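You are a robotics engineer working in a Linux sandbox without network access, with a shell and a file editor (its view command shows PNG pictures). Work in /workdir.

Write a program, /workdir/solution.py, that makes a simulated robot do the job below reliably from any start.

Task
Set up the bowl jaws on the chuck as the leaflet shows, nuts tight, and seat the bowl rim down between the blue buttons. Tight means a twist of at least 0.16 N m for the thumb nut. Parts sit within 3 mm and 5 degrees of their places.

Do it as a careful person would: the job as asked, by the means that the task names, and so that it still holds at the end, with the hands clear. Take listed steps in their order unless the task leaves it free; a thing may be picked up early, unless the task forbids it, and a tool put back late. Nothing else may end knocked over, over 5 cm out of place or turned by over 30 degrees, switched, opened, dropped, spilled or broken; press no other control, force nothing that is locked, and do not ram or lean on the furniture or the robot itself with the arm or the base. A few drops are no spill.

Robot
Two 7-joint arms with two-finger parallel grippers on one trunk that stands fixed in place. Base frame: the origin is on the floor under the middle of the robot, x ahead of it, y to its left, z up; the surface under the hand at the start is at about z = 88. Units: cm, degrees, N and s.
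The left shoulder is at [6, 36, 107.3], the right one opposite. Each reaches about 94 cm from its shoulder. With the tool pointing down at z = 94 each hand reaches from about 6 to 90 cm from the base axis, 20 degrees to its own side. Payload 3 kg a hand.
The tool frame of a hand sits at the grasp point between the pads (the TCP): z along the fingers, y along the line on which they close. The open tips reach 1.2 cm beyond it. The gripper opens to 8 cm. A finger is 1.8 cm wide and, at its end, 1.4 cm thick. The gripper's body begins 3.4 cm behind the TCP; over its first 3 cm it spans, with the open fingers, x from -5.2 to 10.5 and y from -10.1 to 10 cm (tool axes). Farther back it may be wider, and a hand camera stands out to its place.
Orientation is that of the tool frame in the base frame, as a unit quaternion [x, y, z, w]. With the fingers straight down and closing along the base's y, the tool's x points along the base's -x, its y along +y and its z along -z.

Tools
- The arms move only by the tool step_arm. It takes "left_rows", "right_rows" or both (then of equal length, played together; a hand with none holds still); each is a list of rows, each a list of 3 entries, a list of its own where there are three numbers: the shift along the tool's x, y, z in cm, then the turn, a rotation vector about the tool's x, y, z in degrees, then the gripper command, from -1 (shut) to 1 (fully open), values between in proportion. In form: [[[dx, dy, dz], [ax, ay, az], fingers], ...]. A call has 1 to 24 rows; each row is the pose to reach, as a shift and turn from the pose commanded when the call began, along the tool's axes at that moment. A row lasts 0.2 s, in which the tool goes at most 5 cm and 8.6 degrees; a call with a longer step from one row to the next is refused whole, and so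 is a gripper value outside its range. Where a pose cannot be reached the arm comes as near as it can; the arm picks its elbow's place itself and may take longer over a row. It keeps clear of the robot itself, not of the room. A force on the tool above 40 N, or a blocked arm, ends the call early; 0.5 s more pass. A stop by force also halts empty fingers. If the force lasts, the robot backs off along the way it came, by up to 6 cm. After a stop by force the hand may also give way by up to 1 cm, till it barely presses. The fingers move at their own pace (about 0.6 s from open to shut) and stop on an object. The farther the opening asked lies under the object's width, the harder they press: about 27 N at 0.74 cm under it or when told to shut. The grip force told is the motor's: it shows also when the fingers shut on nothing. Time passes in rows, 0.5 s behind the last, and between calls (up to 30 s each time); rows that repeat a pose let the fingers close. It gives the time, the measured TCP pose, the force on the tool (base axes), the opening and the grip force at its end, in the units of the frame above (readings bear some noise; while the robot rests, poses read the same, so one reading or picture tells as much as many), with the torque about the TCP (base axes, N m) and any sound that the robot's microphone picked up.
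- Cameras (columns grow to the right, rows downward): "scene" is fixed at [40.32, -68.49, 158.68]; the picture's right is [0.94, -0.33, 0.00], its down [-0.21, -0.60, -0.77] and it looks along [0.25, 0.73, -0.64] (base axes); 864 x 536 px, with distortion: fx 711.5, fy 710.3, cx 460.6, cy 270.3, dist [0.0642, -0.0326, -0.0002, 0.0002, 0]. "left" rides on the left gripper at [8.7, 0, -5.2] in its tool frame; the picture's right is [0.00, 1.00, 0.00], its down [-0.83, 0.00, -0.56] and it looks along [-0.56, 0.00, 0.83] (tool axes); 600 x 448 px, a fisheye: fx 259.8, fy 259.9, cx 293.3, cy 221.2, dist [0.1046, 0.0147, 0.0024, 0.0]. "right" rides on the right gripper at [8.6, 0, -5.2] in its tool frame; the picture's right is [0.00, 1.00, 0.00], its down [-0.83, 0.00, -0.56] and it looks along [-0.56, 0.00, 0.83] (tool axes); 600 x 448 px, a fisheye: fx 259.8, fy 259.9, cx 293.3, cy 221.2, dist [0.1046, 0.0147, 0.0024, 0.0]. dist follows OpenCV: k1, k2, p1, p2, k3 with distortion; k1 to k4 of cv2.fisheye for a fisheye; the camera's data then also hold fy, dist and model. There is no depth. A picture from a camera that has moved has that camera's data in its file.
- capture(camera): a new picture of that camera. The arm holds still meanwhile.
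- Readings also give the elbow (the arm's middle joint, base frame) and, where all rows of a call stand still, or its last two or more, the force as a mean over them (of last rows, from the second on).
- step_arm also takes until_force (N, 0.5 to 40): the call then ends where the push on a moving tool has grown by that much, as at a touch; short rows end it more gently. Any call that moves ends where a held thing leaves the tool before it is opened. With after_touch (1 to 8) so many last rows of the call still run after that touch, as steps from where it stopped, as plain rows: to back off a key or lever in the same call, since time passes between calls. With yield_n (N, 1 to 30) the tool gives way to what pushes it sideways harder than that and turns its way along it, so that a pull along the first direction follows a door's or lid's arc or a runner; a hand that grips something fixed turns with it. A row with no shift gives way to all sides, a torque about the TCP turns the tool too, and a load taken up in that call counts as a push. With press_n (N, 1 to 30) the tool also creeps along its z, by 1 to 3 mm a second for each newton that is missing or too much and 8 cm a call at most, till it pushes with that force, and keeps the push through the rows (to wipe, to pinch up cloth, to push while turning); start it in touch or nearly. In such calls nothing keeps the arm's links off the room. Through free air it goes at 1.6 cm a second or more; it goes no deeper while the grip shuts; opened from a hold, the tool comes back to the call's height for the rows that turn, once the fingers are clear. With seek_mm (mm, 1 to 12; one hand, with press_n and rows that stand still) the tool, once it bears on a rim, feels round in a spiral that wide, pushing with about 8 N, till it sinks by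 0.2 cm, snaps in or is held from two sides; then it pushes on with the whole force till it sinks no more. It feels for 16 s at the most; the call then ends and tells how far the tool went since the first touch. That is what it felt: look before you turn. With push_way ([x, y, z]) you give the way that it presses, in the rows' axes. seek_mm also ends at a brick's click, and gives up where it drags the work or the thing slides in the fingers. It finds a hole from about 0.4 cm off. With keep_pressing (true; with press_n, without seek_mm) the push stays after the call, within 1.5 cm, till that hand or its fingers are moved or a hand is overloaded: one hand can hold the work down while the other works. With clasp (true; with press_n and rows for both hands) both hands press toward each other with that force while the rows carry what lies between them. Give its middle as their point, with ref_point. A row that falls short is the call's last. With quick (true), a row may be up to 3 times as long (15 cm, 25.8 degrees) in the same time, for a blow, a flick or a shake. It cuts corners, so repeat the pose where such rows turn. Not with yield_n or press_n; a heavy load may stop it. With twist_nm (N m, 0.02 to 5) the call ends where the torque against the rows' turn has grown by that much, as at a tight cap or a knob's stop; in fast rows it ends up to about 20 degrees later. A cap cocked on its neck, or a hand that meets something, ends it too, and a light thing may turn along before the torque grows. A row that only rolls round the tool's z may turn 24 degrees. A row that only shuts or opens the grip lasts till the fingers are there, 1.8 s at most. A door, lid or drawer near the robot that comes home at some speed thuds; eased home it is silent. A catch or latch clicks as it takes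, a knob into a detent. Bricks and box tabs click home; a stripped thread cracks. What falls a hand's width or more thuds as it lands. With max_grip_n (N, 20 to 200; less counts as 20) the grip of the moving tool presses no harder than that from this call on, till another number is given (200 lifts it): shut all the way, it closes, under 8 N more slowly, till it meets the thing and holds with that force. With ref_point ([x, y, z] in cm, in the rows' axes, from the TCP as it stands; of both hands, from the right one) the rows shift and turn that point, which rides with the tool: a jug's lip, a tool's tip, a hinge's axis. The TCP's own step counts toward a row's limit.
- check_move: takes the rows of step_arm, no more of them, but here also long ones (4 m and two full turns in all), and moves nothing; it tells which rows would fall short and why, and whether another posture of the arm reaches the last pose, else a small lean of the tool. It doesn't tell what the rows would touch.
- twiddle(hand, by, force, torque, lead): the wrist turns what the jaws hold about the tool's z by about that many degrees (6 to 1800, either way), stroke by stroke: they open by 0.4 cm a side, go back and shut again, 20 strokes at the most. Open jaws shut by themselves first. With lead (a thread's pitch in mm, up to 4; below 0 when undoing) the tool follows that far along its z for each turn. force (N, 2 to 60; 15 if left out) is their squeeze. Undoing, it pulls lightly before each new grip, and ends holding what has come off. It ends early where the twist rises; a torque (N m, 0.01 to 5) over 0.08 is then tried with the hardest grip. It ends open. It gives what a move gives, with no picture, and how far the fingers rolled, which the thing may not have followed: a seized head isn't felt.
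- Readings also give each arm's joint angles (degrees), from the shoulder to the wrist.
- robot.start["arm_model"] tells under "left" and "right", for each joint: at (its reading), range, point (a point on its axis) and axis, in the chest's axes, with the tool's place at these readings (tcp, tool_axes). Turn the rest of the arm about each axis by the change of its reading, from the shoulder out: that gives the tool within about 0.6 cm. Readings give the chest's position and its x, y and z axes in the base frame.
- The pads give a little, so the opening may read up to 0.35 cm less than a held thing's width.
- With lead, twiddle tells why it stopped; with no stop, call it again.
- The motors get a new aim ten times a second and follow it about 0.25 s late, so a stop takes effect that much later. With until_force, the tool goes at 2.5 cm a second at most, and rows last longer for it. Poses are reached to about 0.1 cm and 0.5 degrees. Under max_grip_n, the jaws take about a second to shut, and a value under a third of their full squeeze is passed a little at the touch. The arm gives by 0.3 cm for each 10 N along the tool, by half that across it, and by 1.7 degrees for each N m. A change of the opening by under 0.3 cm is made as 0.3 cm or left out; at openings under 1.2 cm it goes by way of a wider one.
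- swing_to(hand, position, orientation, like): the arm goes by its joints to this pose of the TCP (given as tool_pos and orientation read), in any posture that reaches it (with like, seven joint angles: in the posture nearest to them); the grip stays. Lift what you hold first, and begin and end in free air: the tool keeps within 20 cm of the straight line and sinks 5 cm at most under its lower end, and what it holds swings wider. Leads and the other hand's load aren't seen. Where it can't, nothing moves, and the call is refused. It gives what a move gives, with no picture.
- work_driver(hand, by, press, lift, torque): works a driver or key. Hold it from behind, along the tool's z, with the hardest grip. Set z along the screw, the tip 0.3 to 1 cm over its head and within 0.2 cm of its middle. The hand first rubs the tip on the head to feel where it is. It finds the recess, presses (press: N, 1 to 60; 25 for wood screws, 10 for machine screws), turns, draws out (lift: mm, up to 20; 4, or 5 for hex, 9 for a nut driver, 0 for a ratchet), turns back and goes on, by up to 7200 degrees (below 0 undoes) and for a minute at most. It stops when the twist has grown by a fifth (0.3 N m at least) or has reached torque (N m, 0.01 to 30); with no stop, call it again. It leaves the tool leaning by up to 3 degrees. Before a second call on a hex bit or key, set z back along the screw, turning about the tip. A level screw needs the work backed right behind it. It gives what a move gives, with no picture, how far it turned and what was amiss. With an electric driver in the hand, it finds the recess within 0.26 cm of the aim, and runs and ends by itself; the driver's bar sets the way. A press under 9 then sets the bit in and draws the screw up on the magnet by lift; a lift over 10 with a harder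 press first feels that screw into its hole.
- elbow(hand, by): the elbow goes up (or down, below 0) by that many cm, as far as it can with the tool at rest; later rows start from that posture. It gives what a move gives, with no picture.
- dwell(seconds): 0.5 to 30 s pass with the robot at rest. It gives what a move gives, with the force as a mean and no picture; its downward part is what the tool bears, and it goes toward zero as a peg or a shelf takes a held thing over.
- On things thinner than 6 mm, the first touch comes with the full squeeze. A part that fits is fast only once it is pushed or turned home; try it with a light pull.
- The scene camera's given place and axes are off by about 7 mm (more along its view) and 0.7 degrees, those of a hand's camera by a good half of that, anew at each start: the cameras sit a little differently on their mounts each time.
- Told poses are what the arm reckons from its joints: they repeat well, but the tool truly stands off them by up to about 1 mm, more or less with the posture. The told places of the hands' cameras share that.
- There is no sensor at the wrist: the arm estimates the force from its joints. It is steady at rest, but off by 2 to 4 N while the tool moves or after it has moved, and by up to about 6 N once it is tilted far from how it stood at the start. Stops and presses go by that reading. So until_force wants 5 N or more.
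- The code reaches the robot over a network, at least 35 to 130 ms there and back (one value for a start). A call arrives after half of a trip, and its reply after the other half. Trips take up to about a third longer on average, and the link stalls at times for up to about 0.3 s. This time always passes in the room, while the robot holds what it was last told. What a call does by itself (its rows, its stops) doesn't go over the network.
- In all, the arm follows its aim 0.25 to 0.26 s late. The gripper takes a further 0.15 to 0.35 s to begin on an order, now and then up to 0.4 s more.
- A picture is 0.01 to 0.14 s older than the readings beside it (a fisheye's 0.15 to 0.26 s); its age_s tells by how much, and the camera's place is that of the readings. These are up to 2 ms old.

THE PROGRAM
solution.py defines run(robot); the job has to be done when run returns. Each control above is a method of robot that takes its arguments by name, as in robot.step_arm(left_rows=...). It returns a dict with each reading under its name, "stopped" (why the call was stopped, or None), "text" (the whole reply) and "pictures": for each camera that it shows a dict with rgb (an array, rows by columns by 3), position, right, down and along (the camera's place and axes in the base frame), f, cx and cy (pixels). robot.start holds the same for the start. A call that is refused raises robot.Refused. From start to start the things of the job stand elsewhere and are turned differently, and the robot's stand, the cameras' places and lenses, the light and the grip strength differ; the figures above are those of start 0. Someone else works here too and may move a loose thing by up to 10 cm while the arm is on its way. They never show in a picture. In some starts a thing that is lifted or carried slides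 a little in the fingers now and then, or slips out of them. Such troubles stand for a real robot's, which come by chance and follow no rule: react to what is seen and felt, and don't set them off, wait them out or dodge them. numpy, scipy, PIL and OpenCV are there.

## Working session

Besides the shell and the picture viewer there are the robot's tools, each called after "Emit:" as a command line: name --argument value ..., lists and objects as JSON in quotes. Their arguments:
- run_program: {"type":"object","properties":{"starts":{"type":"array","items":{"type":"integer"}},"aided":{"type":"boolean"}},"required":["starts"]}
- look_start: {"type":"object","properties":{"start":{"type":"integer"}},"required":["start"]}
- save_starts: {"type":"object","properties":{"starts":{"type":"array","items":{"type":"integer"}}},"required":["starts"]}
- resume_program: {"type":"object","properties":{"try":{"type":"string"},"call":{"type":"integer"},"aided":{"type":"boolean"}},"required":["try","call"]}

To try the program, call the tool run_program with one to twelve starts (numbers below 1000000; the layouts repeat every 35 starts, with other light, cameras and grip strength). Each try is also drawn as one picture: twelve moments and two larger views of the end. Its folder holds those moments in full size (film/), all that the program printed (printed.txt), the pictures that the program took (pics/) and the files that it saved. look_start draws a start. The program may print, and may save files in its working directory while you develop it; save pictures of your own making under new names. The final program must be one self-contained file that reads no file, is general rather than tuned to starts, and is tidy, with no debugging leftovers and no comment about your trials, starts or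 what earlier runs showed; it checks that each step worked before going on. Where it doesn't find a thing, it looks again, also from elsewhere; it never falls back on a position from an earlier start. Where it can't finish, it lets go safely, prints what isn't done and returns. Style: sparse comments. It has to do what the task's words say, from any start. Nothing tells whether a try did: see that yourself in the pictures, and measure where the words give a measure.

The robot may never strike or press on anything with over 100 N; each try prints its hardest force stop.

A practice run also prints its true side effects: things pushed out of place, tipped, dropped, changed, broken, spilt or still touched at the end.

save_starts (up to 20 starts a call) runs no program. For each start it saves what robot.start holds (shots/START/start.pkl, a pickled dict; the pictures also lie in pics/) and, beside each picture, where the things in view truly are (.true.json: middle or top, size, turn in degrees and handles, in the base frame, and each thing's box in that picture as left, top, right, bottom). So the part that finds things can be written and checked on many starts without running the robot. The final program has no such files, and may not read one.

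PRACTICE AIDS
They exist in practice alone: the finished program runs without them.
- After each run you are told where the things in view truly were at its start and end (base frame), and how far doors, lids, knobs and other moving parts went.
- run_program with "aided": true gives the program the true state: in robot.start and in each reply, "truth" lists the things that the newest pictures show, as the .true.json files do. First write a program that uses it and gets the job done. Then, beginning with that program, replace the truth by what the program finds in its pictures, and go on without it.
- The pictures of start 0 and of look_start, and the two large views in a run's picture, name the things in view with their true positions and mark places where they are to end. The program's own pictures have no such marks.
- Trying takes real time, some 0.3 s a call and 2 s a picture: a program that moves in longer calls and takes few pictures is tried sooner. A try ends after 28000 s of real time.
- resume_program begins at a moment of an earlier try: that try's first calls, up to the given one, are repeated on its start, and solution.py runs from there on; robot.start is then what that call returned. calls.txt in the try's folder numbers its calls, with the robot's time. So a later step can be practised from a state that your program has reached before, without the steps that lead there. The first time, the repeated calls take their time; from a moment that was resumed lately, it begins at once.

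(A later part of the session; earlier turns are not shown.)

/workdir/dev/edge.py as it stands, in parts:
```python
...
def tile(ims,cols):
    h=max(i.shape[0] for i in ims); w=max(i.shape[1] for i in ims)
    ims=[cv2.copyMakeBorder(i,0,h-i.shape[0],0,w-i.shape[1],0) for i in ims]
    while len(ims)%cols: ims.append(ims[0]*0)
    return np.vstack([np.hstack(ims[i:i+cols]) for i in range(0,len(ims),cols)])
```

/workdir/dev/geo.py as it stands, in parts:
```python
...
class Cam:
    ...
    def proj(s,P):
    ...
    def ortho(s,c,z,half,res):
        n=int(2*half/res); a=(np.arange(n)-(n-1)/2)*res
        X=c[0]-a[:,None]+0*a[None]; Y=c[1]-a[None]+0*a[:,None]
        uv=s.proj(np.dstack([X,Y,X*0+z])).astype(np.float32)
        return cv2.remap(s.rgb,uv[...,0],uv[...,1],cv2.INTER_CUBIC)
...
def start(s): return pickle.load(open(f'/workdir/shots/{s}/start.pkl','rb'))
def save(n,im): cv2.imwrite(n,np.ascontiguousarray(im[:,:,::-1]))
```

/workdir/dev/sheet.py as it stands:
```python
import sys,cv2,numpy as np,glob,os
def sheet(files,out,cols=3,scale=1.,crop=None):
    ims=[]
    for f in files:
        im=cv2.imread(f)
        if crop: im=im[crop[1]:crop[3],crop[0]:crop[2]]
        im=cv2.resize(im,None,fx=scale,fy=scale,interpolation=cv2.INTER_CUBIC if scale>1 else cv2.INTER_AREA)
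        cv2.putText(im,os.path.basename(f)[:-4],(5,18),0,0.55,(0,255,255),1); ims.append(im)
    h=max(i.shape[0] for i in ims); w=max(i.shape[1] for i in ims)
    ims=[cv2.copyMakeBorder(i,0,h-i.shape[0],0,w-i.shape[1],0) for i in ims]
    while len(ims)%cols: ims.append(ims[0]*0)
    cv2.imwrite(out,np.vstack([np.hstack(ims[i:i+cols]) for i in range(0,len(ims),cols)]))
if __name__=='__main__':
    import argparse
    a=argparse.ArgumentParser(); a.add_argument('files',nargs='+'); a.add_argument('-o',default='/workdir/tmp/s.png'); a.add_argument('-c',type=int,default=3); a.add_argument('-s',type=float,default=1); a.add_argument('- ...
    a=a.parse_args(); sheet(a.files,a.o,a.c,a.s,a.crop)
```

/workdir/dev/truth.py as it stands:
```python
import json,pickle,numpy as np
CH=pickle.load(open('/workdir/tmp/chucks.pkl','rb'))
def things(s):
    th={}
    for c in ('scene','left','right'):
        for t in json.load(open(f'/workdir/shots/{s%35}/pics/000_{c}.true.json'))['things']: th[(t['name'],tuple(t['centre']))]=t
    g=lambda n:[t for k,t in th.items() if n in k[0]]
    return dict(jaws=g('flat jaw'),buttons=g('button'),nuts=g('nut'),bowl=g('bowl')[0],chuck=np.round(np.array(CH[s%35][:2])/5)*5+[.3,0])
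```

View /workdir/tmp/s.png

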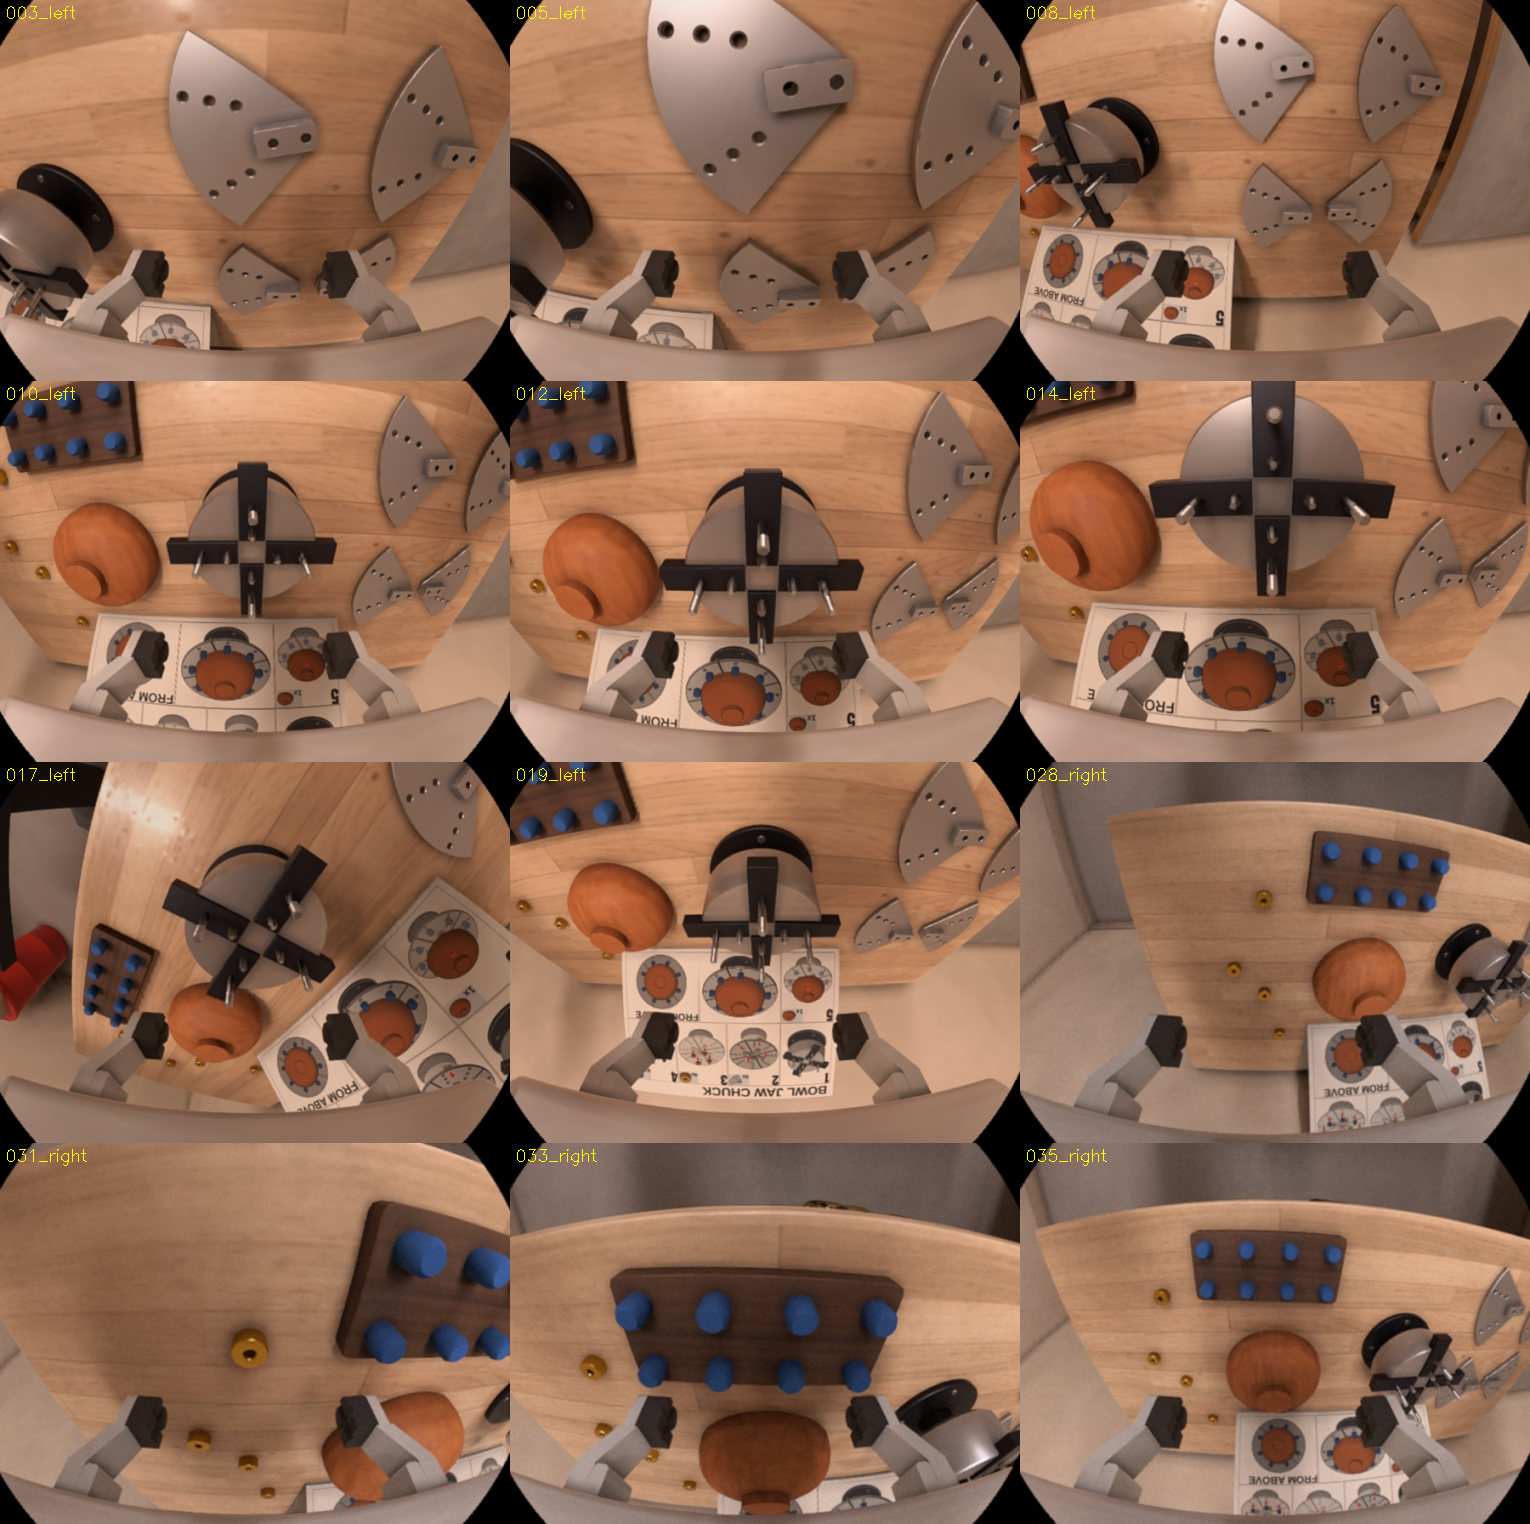

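```bash
cd /workdir; P=runs/005_start0/pics; Q=runs/016_start0/pics; R=runs/013_start0/pics; python dev/sheet.py $P/006_left.png $P/010_left.png $P/016_left.png $R/069_left.png $R/073_left.png $R/172_left.png $Q/206_left.png $Q/211_left.png $Q/214_left.png $Q/219_left.png $Q/236_left.png $Q/239_left.png -c 3 -s 0.85
```

```text
(no output)
```

View /workdir/tmp/s.png

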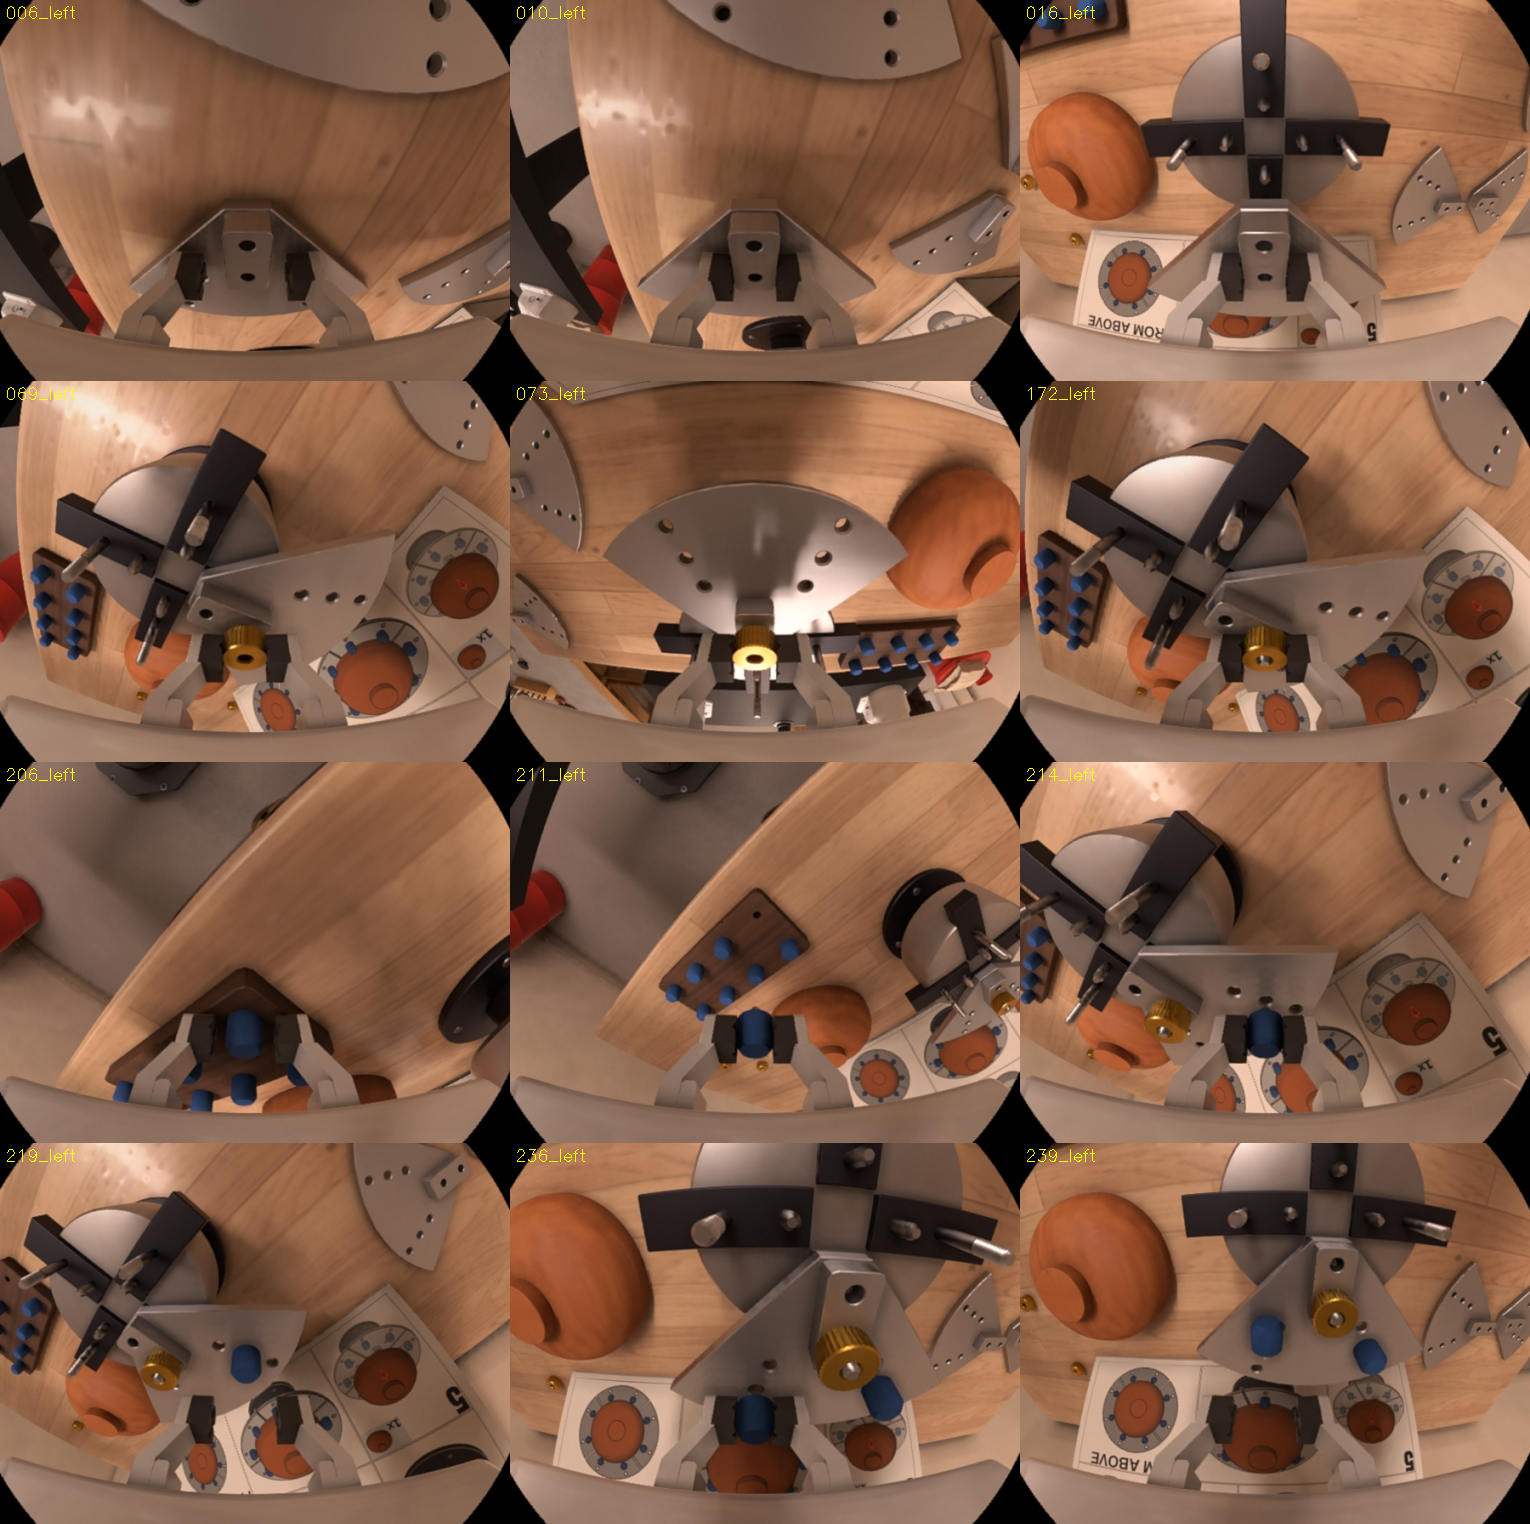

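```bash
cd /workdir/dev; python -c "
from geo import *
s=start(0); print(list(s.keys()))
import pprint; pprint.pprint(s['arm_model'],width=200,compact=True)
print({k:v for k,v in s['pictures']['left'].items() if k!='rgb'})
for i in range(0,35,4):
    s=start(i); print(i,s['left_tool_pos'],s['right_tool_pos'],s['left_joint angles'],s['right_joint angles'],s['chest position'],[round(s['pictures']['left'][k],1) for k in ('f','cx','cy')],s['pictures']['left']['rgb'].shape, s['pictures']['scene']['position'])
"; cat ../shots/0/pics/000_left.true.json | head -c 900; ls ../runs/016_start0; tail -5 ../runs/016_start0/calls.txt
```

```text
['stopped', 'text', 'time', 'left_tool_pos', 'left_orientation', 'left_wrist_force', 'left_moment', 'left_width', 'left_grip_force', 'left_joint angles', 'left_elbow', 'right_tool_pos', 'right_orientation', 'right_wrist_force', 'right_moment', 'right_width', 'right_grip_force', 'right_joint angles', 'right_elbow', 'chest position', 'chest axes', 'pictures', 'arm_model']
{'left': {'at': [1.44, -4.07, -0.27, 98.81, 0.04, 85.13, 1.4],
          'axis': [[0.0, 0.0, -1.0], [0.0251, 0.9997, 0.0], [0.071, -0.0018, -0.9975], [0.0204, 0.9998, -0.0003], [-0.9964, 0.0204, 0.0826], [0.0204, 0.9998, -0.0011], [-0.0023, 0.0011, 1.0]],
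          'point': [[6.0, 36.0, 0.0], [6.0, 36.0, 0.0], [3.76, 36.06, 31.52], [11.98, 35.89, 32.11], [50.93, 35.09, 37.16], [50.93, 35.09, 37.16], [59.75, 34.9, 26.48]],
          'range': [[-164.0, 164.0], [-99.0, 99.0], [-164.0, 164.0], [6.0, 174.0], [-164.0, 164.0], [-33.0, 179.0], [-209.0, 119.0]],
          'slides': [False, False, False, False, False, False, False],
          'tcp': [59.77, 34.89, 16.48],
          'tool_axes': [[-1.0, -0.0041, -0.0023], [-0.0041, 1.0, -0.0011], [0.0023, -0.0011, -1.0]]},
 'right': {'at': [12.56, 1.99, 5.26, 95.41, -0.16, 82.61, 17.89],
           'axis': [[0.0, 0.0, 1.0], [-0.2175, 0.9761, 0.0], [0.0339, 0.0075, 0.9994], [-0.306, 0.952, 0.0032], [0.944, 0.3038, -0.1286], [-0.3063, 0.9519, 0.0003], [-0.0001, 0.0003, -1.0]],
           'point': [[6.0, -36.0, 0.0], [6.0, -36.0, 0.0], [7.07, -35.76, 31.58], [14.92, -33.24, 31.3], [52.19, -21.27, 34.54], [52.19, -21.27, 34.54], [60.56, -18.57, 23.84]],
           'range': [[-164.0, 164.0], [-99.0, 99.0], [-164.0, 164.0], [6.0, 174.0], [-164.0, 164.0], [-33.0, 179.0], [-209.0, 119.0]],
           'slides': [False, False, False, False, False, False, False],
           'tcp': [60.56, -18.57, 13.84],
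           'tool_axes': [[-1.0, 0.0009, 0.0001], [0.0009, 1.0, 0.0003], [-0.0001, 0.0003, -1.0]]}}
{'position': array([ 51.1 ,  34.9 , 128.99]), 'right': array([-0.0029,  1.    , -0.0017]), 'down': array([0.8257, 0.0033, 0.5641]), 'along': array([ 5.641e-01,  3.000e-04, -8.257e-01]), 'f': 259.8, 'cx': 293.3, 'cy': 221.2, 'fy': 259.9, 'dist': array([0.1046, 0.0147, 0.0024, 0.    ]), 'model': 'fisheye', 'age_s': 0.2}
0 [59.8, 34.85, 123.78] [60.54, -18.59, 121.15] [1.4, -4.1, -0.3, 98.8, 0.0, 85.1, 1.4] [12.6, 2.0, 5.3, 95.4, -0.2, 82.6, 17.9] [-0.01, -0.01, 107.28] [259.8, 293.3, 221.2] (448, 600, 3) [ 40.32 -68.49 158.68]
4 [60.19, 16.85, 125.68] [53.31, -18.85, 122.84] [14.9, 3.5, 4.8, 86.8, -0.3, 89.6, 19.7] [13.2, -10.4, 6.1, 107.1, 1.1, 83.2, 19.1] [-0.0, -0.0, 107.29] [259.8, 293.3, 221.2] (448, 600, 3) [ 25.38  75.08 166.32]
8 [54.4, 29.97, 118.62] [65.83, -19.22, 118.54] [2.5, -13.4, 4.1, 116.5, 1.0, 77.0, 6.3] [11.3, 11.1, 5.0, 87.4, -1.0, 81.6, 16.3] [0.01, -0.0, 107.32] [259.8, 293.3, 221.2] (448, 600, 3) [  6.42 -65.19 132.21]
12 [58.21, 16.41, 119.82] [55.89, -25.96, 123.57] [15.5, -0.9, 5.1, 100.9, 0.1, 80.0, 20.5] [5.6, -9.2, 5.3, 104.7, 0.8, 84.5, 10.7] [0.01, -0.0, 107.32] [259.8, 293.3, 221.2] (448, 600, 3) [ 44.71 -74.2  164.7 ]
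16 [50.31, 15.48, 120.86] [58.16, -25.4, 118.4] [15.9, -13.4, 8.0, 113.1, 1.8, 80.2, 23.3] [5.6, -5.6, 5.6, 108.3, 0.6, 77.2, 11.1] [-0.01, 0.02, 107.31] [259.8, 293.3, 221.2] (448, 600, 3) [ 39.32  14.44 199.96]
20 [63.77, 23.54, 124.41] [61.75, -31.85, 119.12] [7.3, 6.3, 5.2, 85.1, -0.6, 88.6, 12.5] [3.2, -0.7, 1.1, 101.7, 0.0, 79.0, 4.3] [-0.02, 0.01, 107.3] [259.8, 293.3, 221.2] (448, 600, 3) [ 12.82  68.97 161.74]
24 [60.67, 25.16, 124.11] [55.82, -33.44, 124.75] [7.2, -0.3, 3.9, 93.8, 0.2, 86.6, 11.1] [1.5, -10.7, 1.3, 104.7, 0.3, 86.1, 2.8] [-0.0, 0.0, 107.3] [259.8, 293.3, 221.2] (448, 600, 3) [ 17.42 -86.74 123.45]
28 [62.1, 25.83, 124.58] [49.46, -28.48, 128.1] [5.8, 2.3, 4.6, 89.9, -0.2, 87.8, 10.4] [4.9, -19.8, 3.9, 108.7, 1.3, 91.1, 8.6] [-0.0, -0.01, 107.29] [259.8, 293.3, 221.2] (448, 600, 3) [  15.8  -103.88  177.15]
32 [59.13, 35.13, 121.93] [57.3, -24.75, 121.21] [1.7, -5.5, -0.8, 103.1, -0.1, 82.4, 0.9] [6.3, -6.6, 5.7, 105.4, 0.7, 81.3, 12.0] [0.01, 0.01, 107.32] [259.8, 293.3, 221.2] (448, 600, 3) [ 39.92  -8.34 200.62]
{"time_s": 0.0, "things": [{"name": "flat jaw", "centre": [63.1, 45.2, 89.0], "size": [10.2, 15.9, 2.0], "yaw": -90.0, "tilt": 0, "foot_top_z": [88.0, 90.0], "box": [323, 91, 391, 188]}, {"name": "flat jaw", "centre": [63.0, 29.7, 89.0], "size": [10.2, 15.9, 2.0], "yaw": -79.0, "tilt": 0, "foot_top_z": [88.0, 90.0], "box": [225, 93, 292, 188]}, {"name": "flat jaw", "centre": [81.3, 43.7, 89.0], "size": [10.2, 15.9, 2.0], "yaw": 93.0, "tilt": 0, "foot_top_z": [88.0, 90.0], "box": [311, 197, 363, 264]}, {"name": "flat jaw", "centre": [82.1, 31.4, 89.0], "size": [10.2, 15.9, 2.0], "yaw": -90.0, "tilt": 0, "foot_top_z": [88.0, 90.0], "box": [248, 200, 300, 266]}, {"name": "jaw button", "centre": [56.0, -3.9, 90.0], "size": [1.8, 1.8, 2.6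], "yaw": 178.0, "tilt": 0, "foot_top_z": [88.8, 91.3], "box": [57, 111, 73, 125]}, {"name": "jaw button", "centre": [55.9, -8.7, 90.0], "size": [1.8, 1.8, 2calls.txt
film
film.png
pics
printed.txt
solution.py
207 343.1 s step_arm
208 346.0 s step_arm
209 346.9 s step_arm
210 346.9 s capture
211 348.4 s step_arm
```

```bash
cd /workdir/dev; cat > /workdir/tmp/a.py <<'E'
import sys; sys.path.insert(0,'/workdir/dev')
from geo import *
from edge import tile
ims=[]
for i in (0,3,7,12,16,22):
    s=start(i); c=Cam(s['pictures']['scene']); p=np.array(s['right_tool_pos']); R=Rot.from_quat(s['right_orientation']).as_matrix()
    g=np.array([[x,0,z] for x in range(-6,13,2) for z in range(-16,3,2)],float)
    uv=c.proj(g@R.T+p); lo=np.maximum(uv.min(0)-25,0).astype(int); hi=(uv.max(0)+25).astype(int)
    k=2.2
    im=cv2.resize(c.rgb[lo[1]:hi[1],lo[0]:hi[0]],None,fx=k,fy=k,interpolation=cv2.INTER_CUBIC)
    for a,q in zip(g,(uv-lo+.5)*k): cv2.circle(im,(int(q[0]),int(q[1])),2,(255,0,0) if a[0]==0 or a[2]==0 else (0,255,0),-1)
    ims.append(im)
save('/workdir/tmp/s.png',tile(ims,3))
E
python /workdir/tmp/a.py
```

```text
(no output)
```

View /workdir/tmp/s.png

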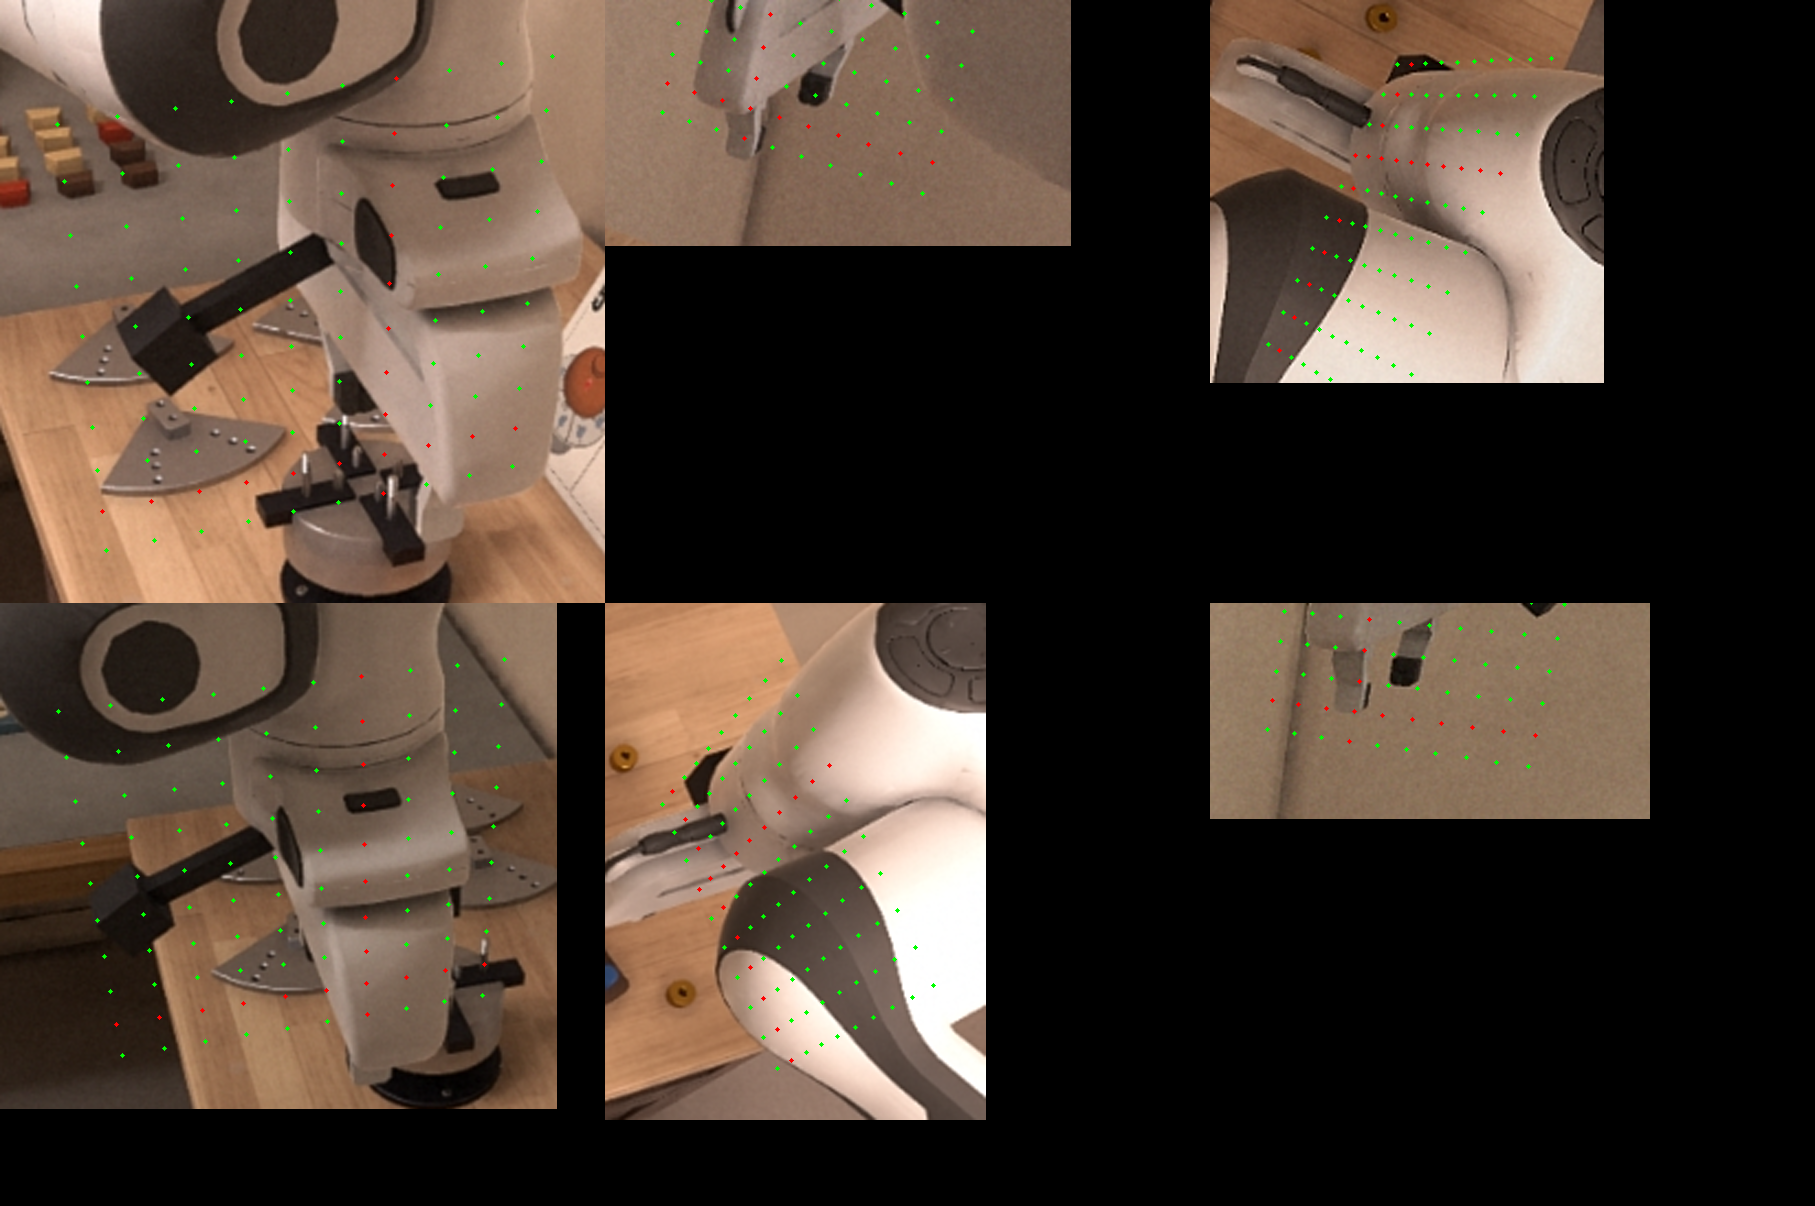

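```bash
cd /workdir/dev; cat > /workdir/tmp/a.py <<'E'
import sys; sys.path.insert(0,'/workdir/dev')
from geo import *
from edge import tile
from truth import *
ims=[]
for i in (0,1,6,8,11,15,19,23,27,29,31,33):
    s=start(i); ch=things(i)['chuck']
    L=Cam(s['pictures']['left']).ortho(ch+[5,0],88,65,.25); R=Cam(s['pictures']['right']).ortho(ch+[5,0],88,65,.25)
    im=np.hstack([L[:,:230],R[:,230:]])[120:400].copy()
    for x in (-20,0,20):
        for y in range(-60,61,20): cv2.circle(im,(int(260-y*4),int(260-(x-5)*4-120)),2,(0,255,0),-1)
    cv2.putText(im,str(i),(5,20),0,.6,(255,255,0),2); ims.append(im)
save('/workdir/tmp/s.png',tile(ims,3))
E
python /workdir/tmp/a.py
```

```text
(no output)
```

View /workdir/tmp/s.png

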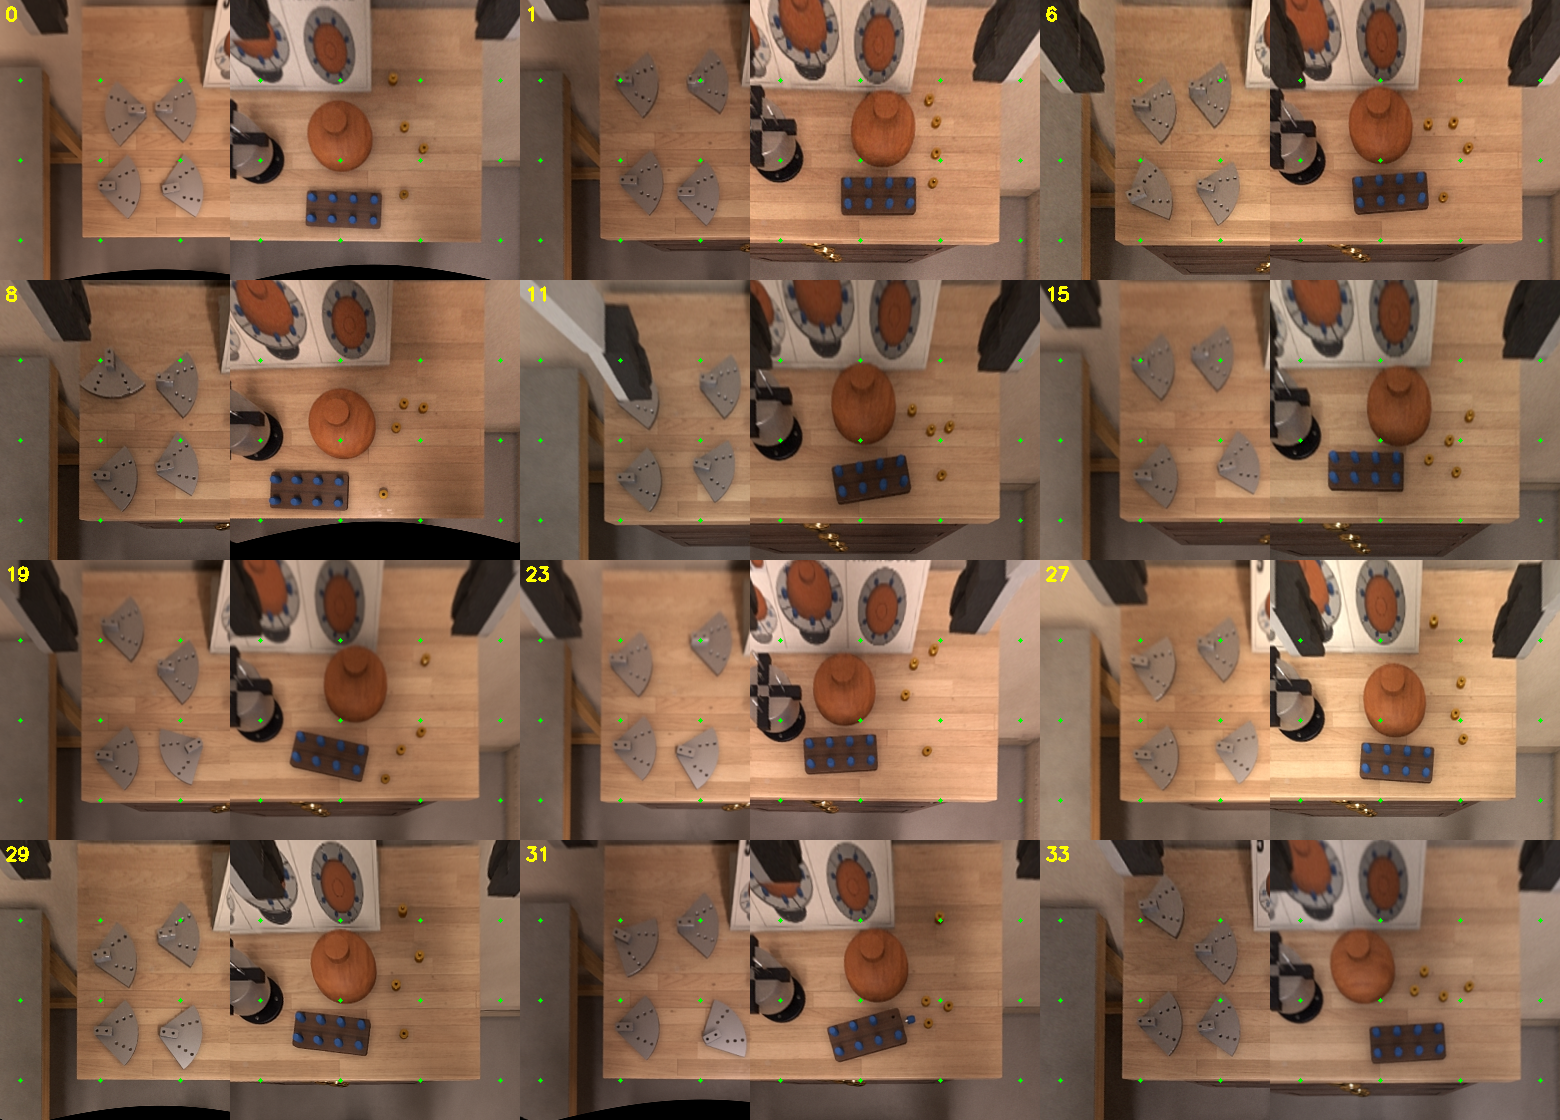

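```bash
cd /workdir/dev; python -c "
from truth import *
for s in range(35):
    t=things(s)
    for k in ('jaws','buttons','nuts'):
        for a in t[k]:
            if a['tilt']>2 or (k=='buttons' and abs(a['centre'][2]-90)>.15) or (k=='nuts' and abs(a['centre'][2]-88.6)>.1) or (k=='jaws' and abs(a['centre'][2]-89)>.1): print(s,a)
    d=sorted(np.hypot(*(np.array(b['centre'][:2])-t['chuck'])) for b in t['buttons']); print(s,np.round(d[:3],1),end=' | ')
"; cd ..; python dev/sheet.py shots/31/pics/000_right.png --crop 200 60 420 260 -s 4 -c 1
```

```text
0 [17.  19.9 21.2] | 1 [18.6 21.  23.1] | 2 {'name': 'jaw button', 'centre': [65.0, -14.3, 88.9], 'size': [1.8, 1.8, 2.6], 'yaw': -99.0, 'tilt': 90, 'foot_top_z': [87.8, 89.9], 'box': [305, 200, 318, 218]}
2 [11.7 14.7 16.2] | 3 [13.6 16.9 17.6] | 4 [22.3 24.5 26.8] | 5 [14.3 17.2 18.7] | 6 [16.2 18.9 20.5] | 7 [14.6 18.1 18.6] | 8 [11.9 14.9 16.2] | 9 {'name': 'jaw button', 'centre': [53.9, -25.0, 88.9], 'size': [1.8, 1.8, 2.6], 'yaw': 168.0, 'tilt': 90, 'foot_top_z': [87.8, 89.9], 'box': [292, 78, 312, 94]}
9 [15.3 17.1 20.1] | 10 [10.6 14.2 14.5] | 11 [18.2 21.7 22.1] | 12 [18.8 22.1 22.8] | 13 [17.3 21.  21. ] | 14 [13.6 15.6 18.3] | 15 [12.1 15.2 16.3] | 16 [15.6 19.  19.7] | 17 [15.5 19.  19.3] | 18 [18.  21.6 21.8] | 19 [12.6 14.5 17.2] | 20 [20.1 22.3 24.6] | 21 [14.  17.4 17.9] | 22 [11.5 15.  15.6] | 23 [10.5 14.3 14.4] | 24 [14.6 17.1 19.1] | 25 [14.7 17.  19.3] | 26 [20.7 22.6 25.3] | 27 [19.4 21.7 23.9] | 28 [17.4 19.8 22. ] | 29 [12.6 14.7 17.3] | 30 [15.7 18.8 19.8] | 31 {'name': 'jaw button', 'centre': [64.7, -26.9, 88.9], 'size': [1.8, 1.8, 2.6], 'yaw': -166.0, 'tilt': 90, 'foot_top_z': [87.8, 89.9], 'box': [277, 171, 293, 182]}
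31 [16.6 20.2 20.4] | 32 [16.8 20.  20.9] | 33 [21.4 24.1 25.7] | 34 [22.2 24.6 26.6] | 
```

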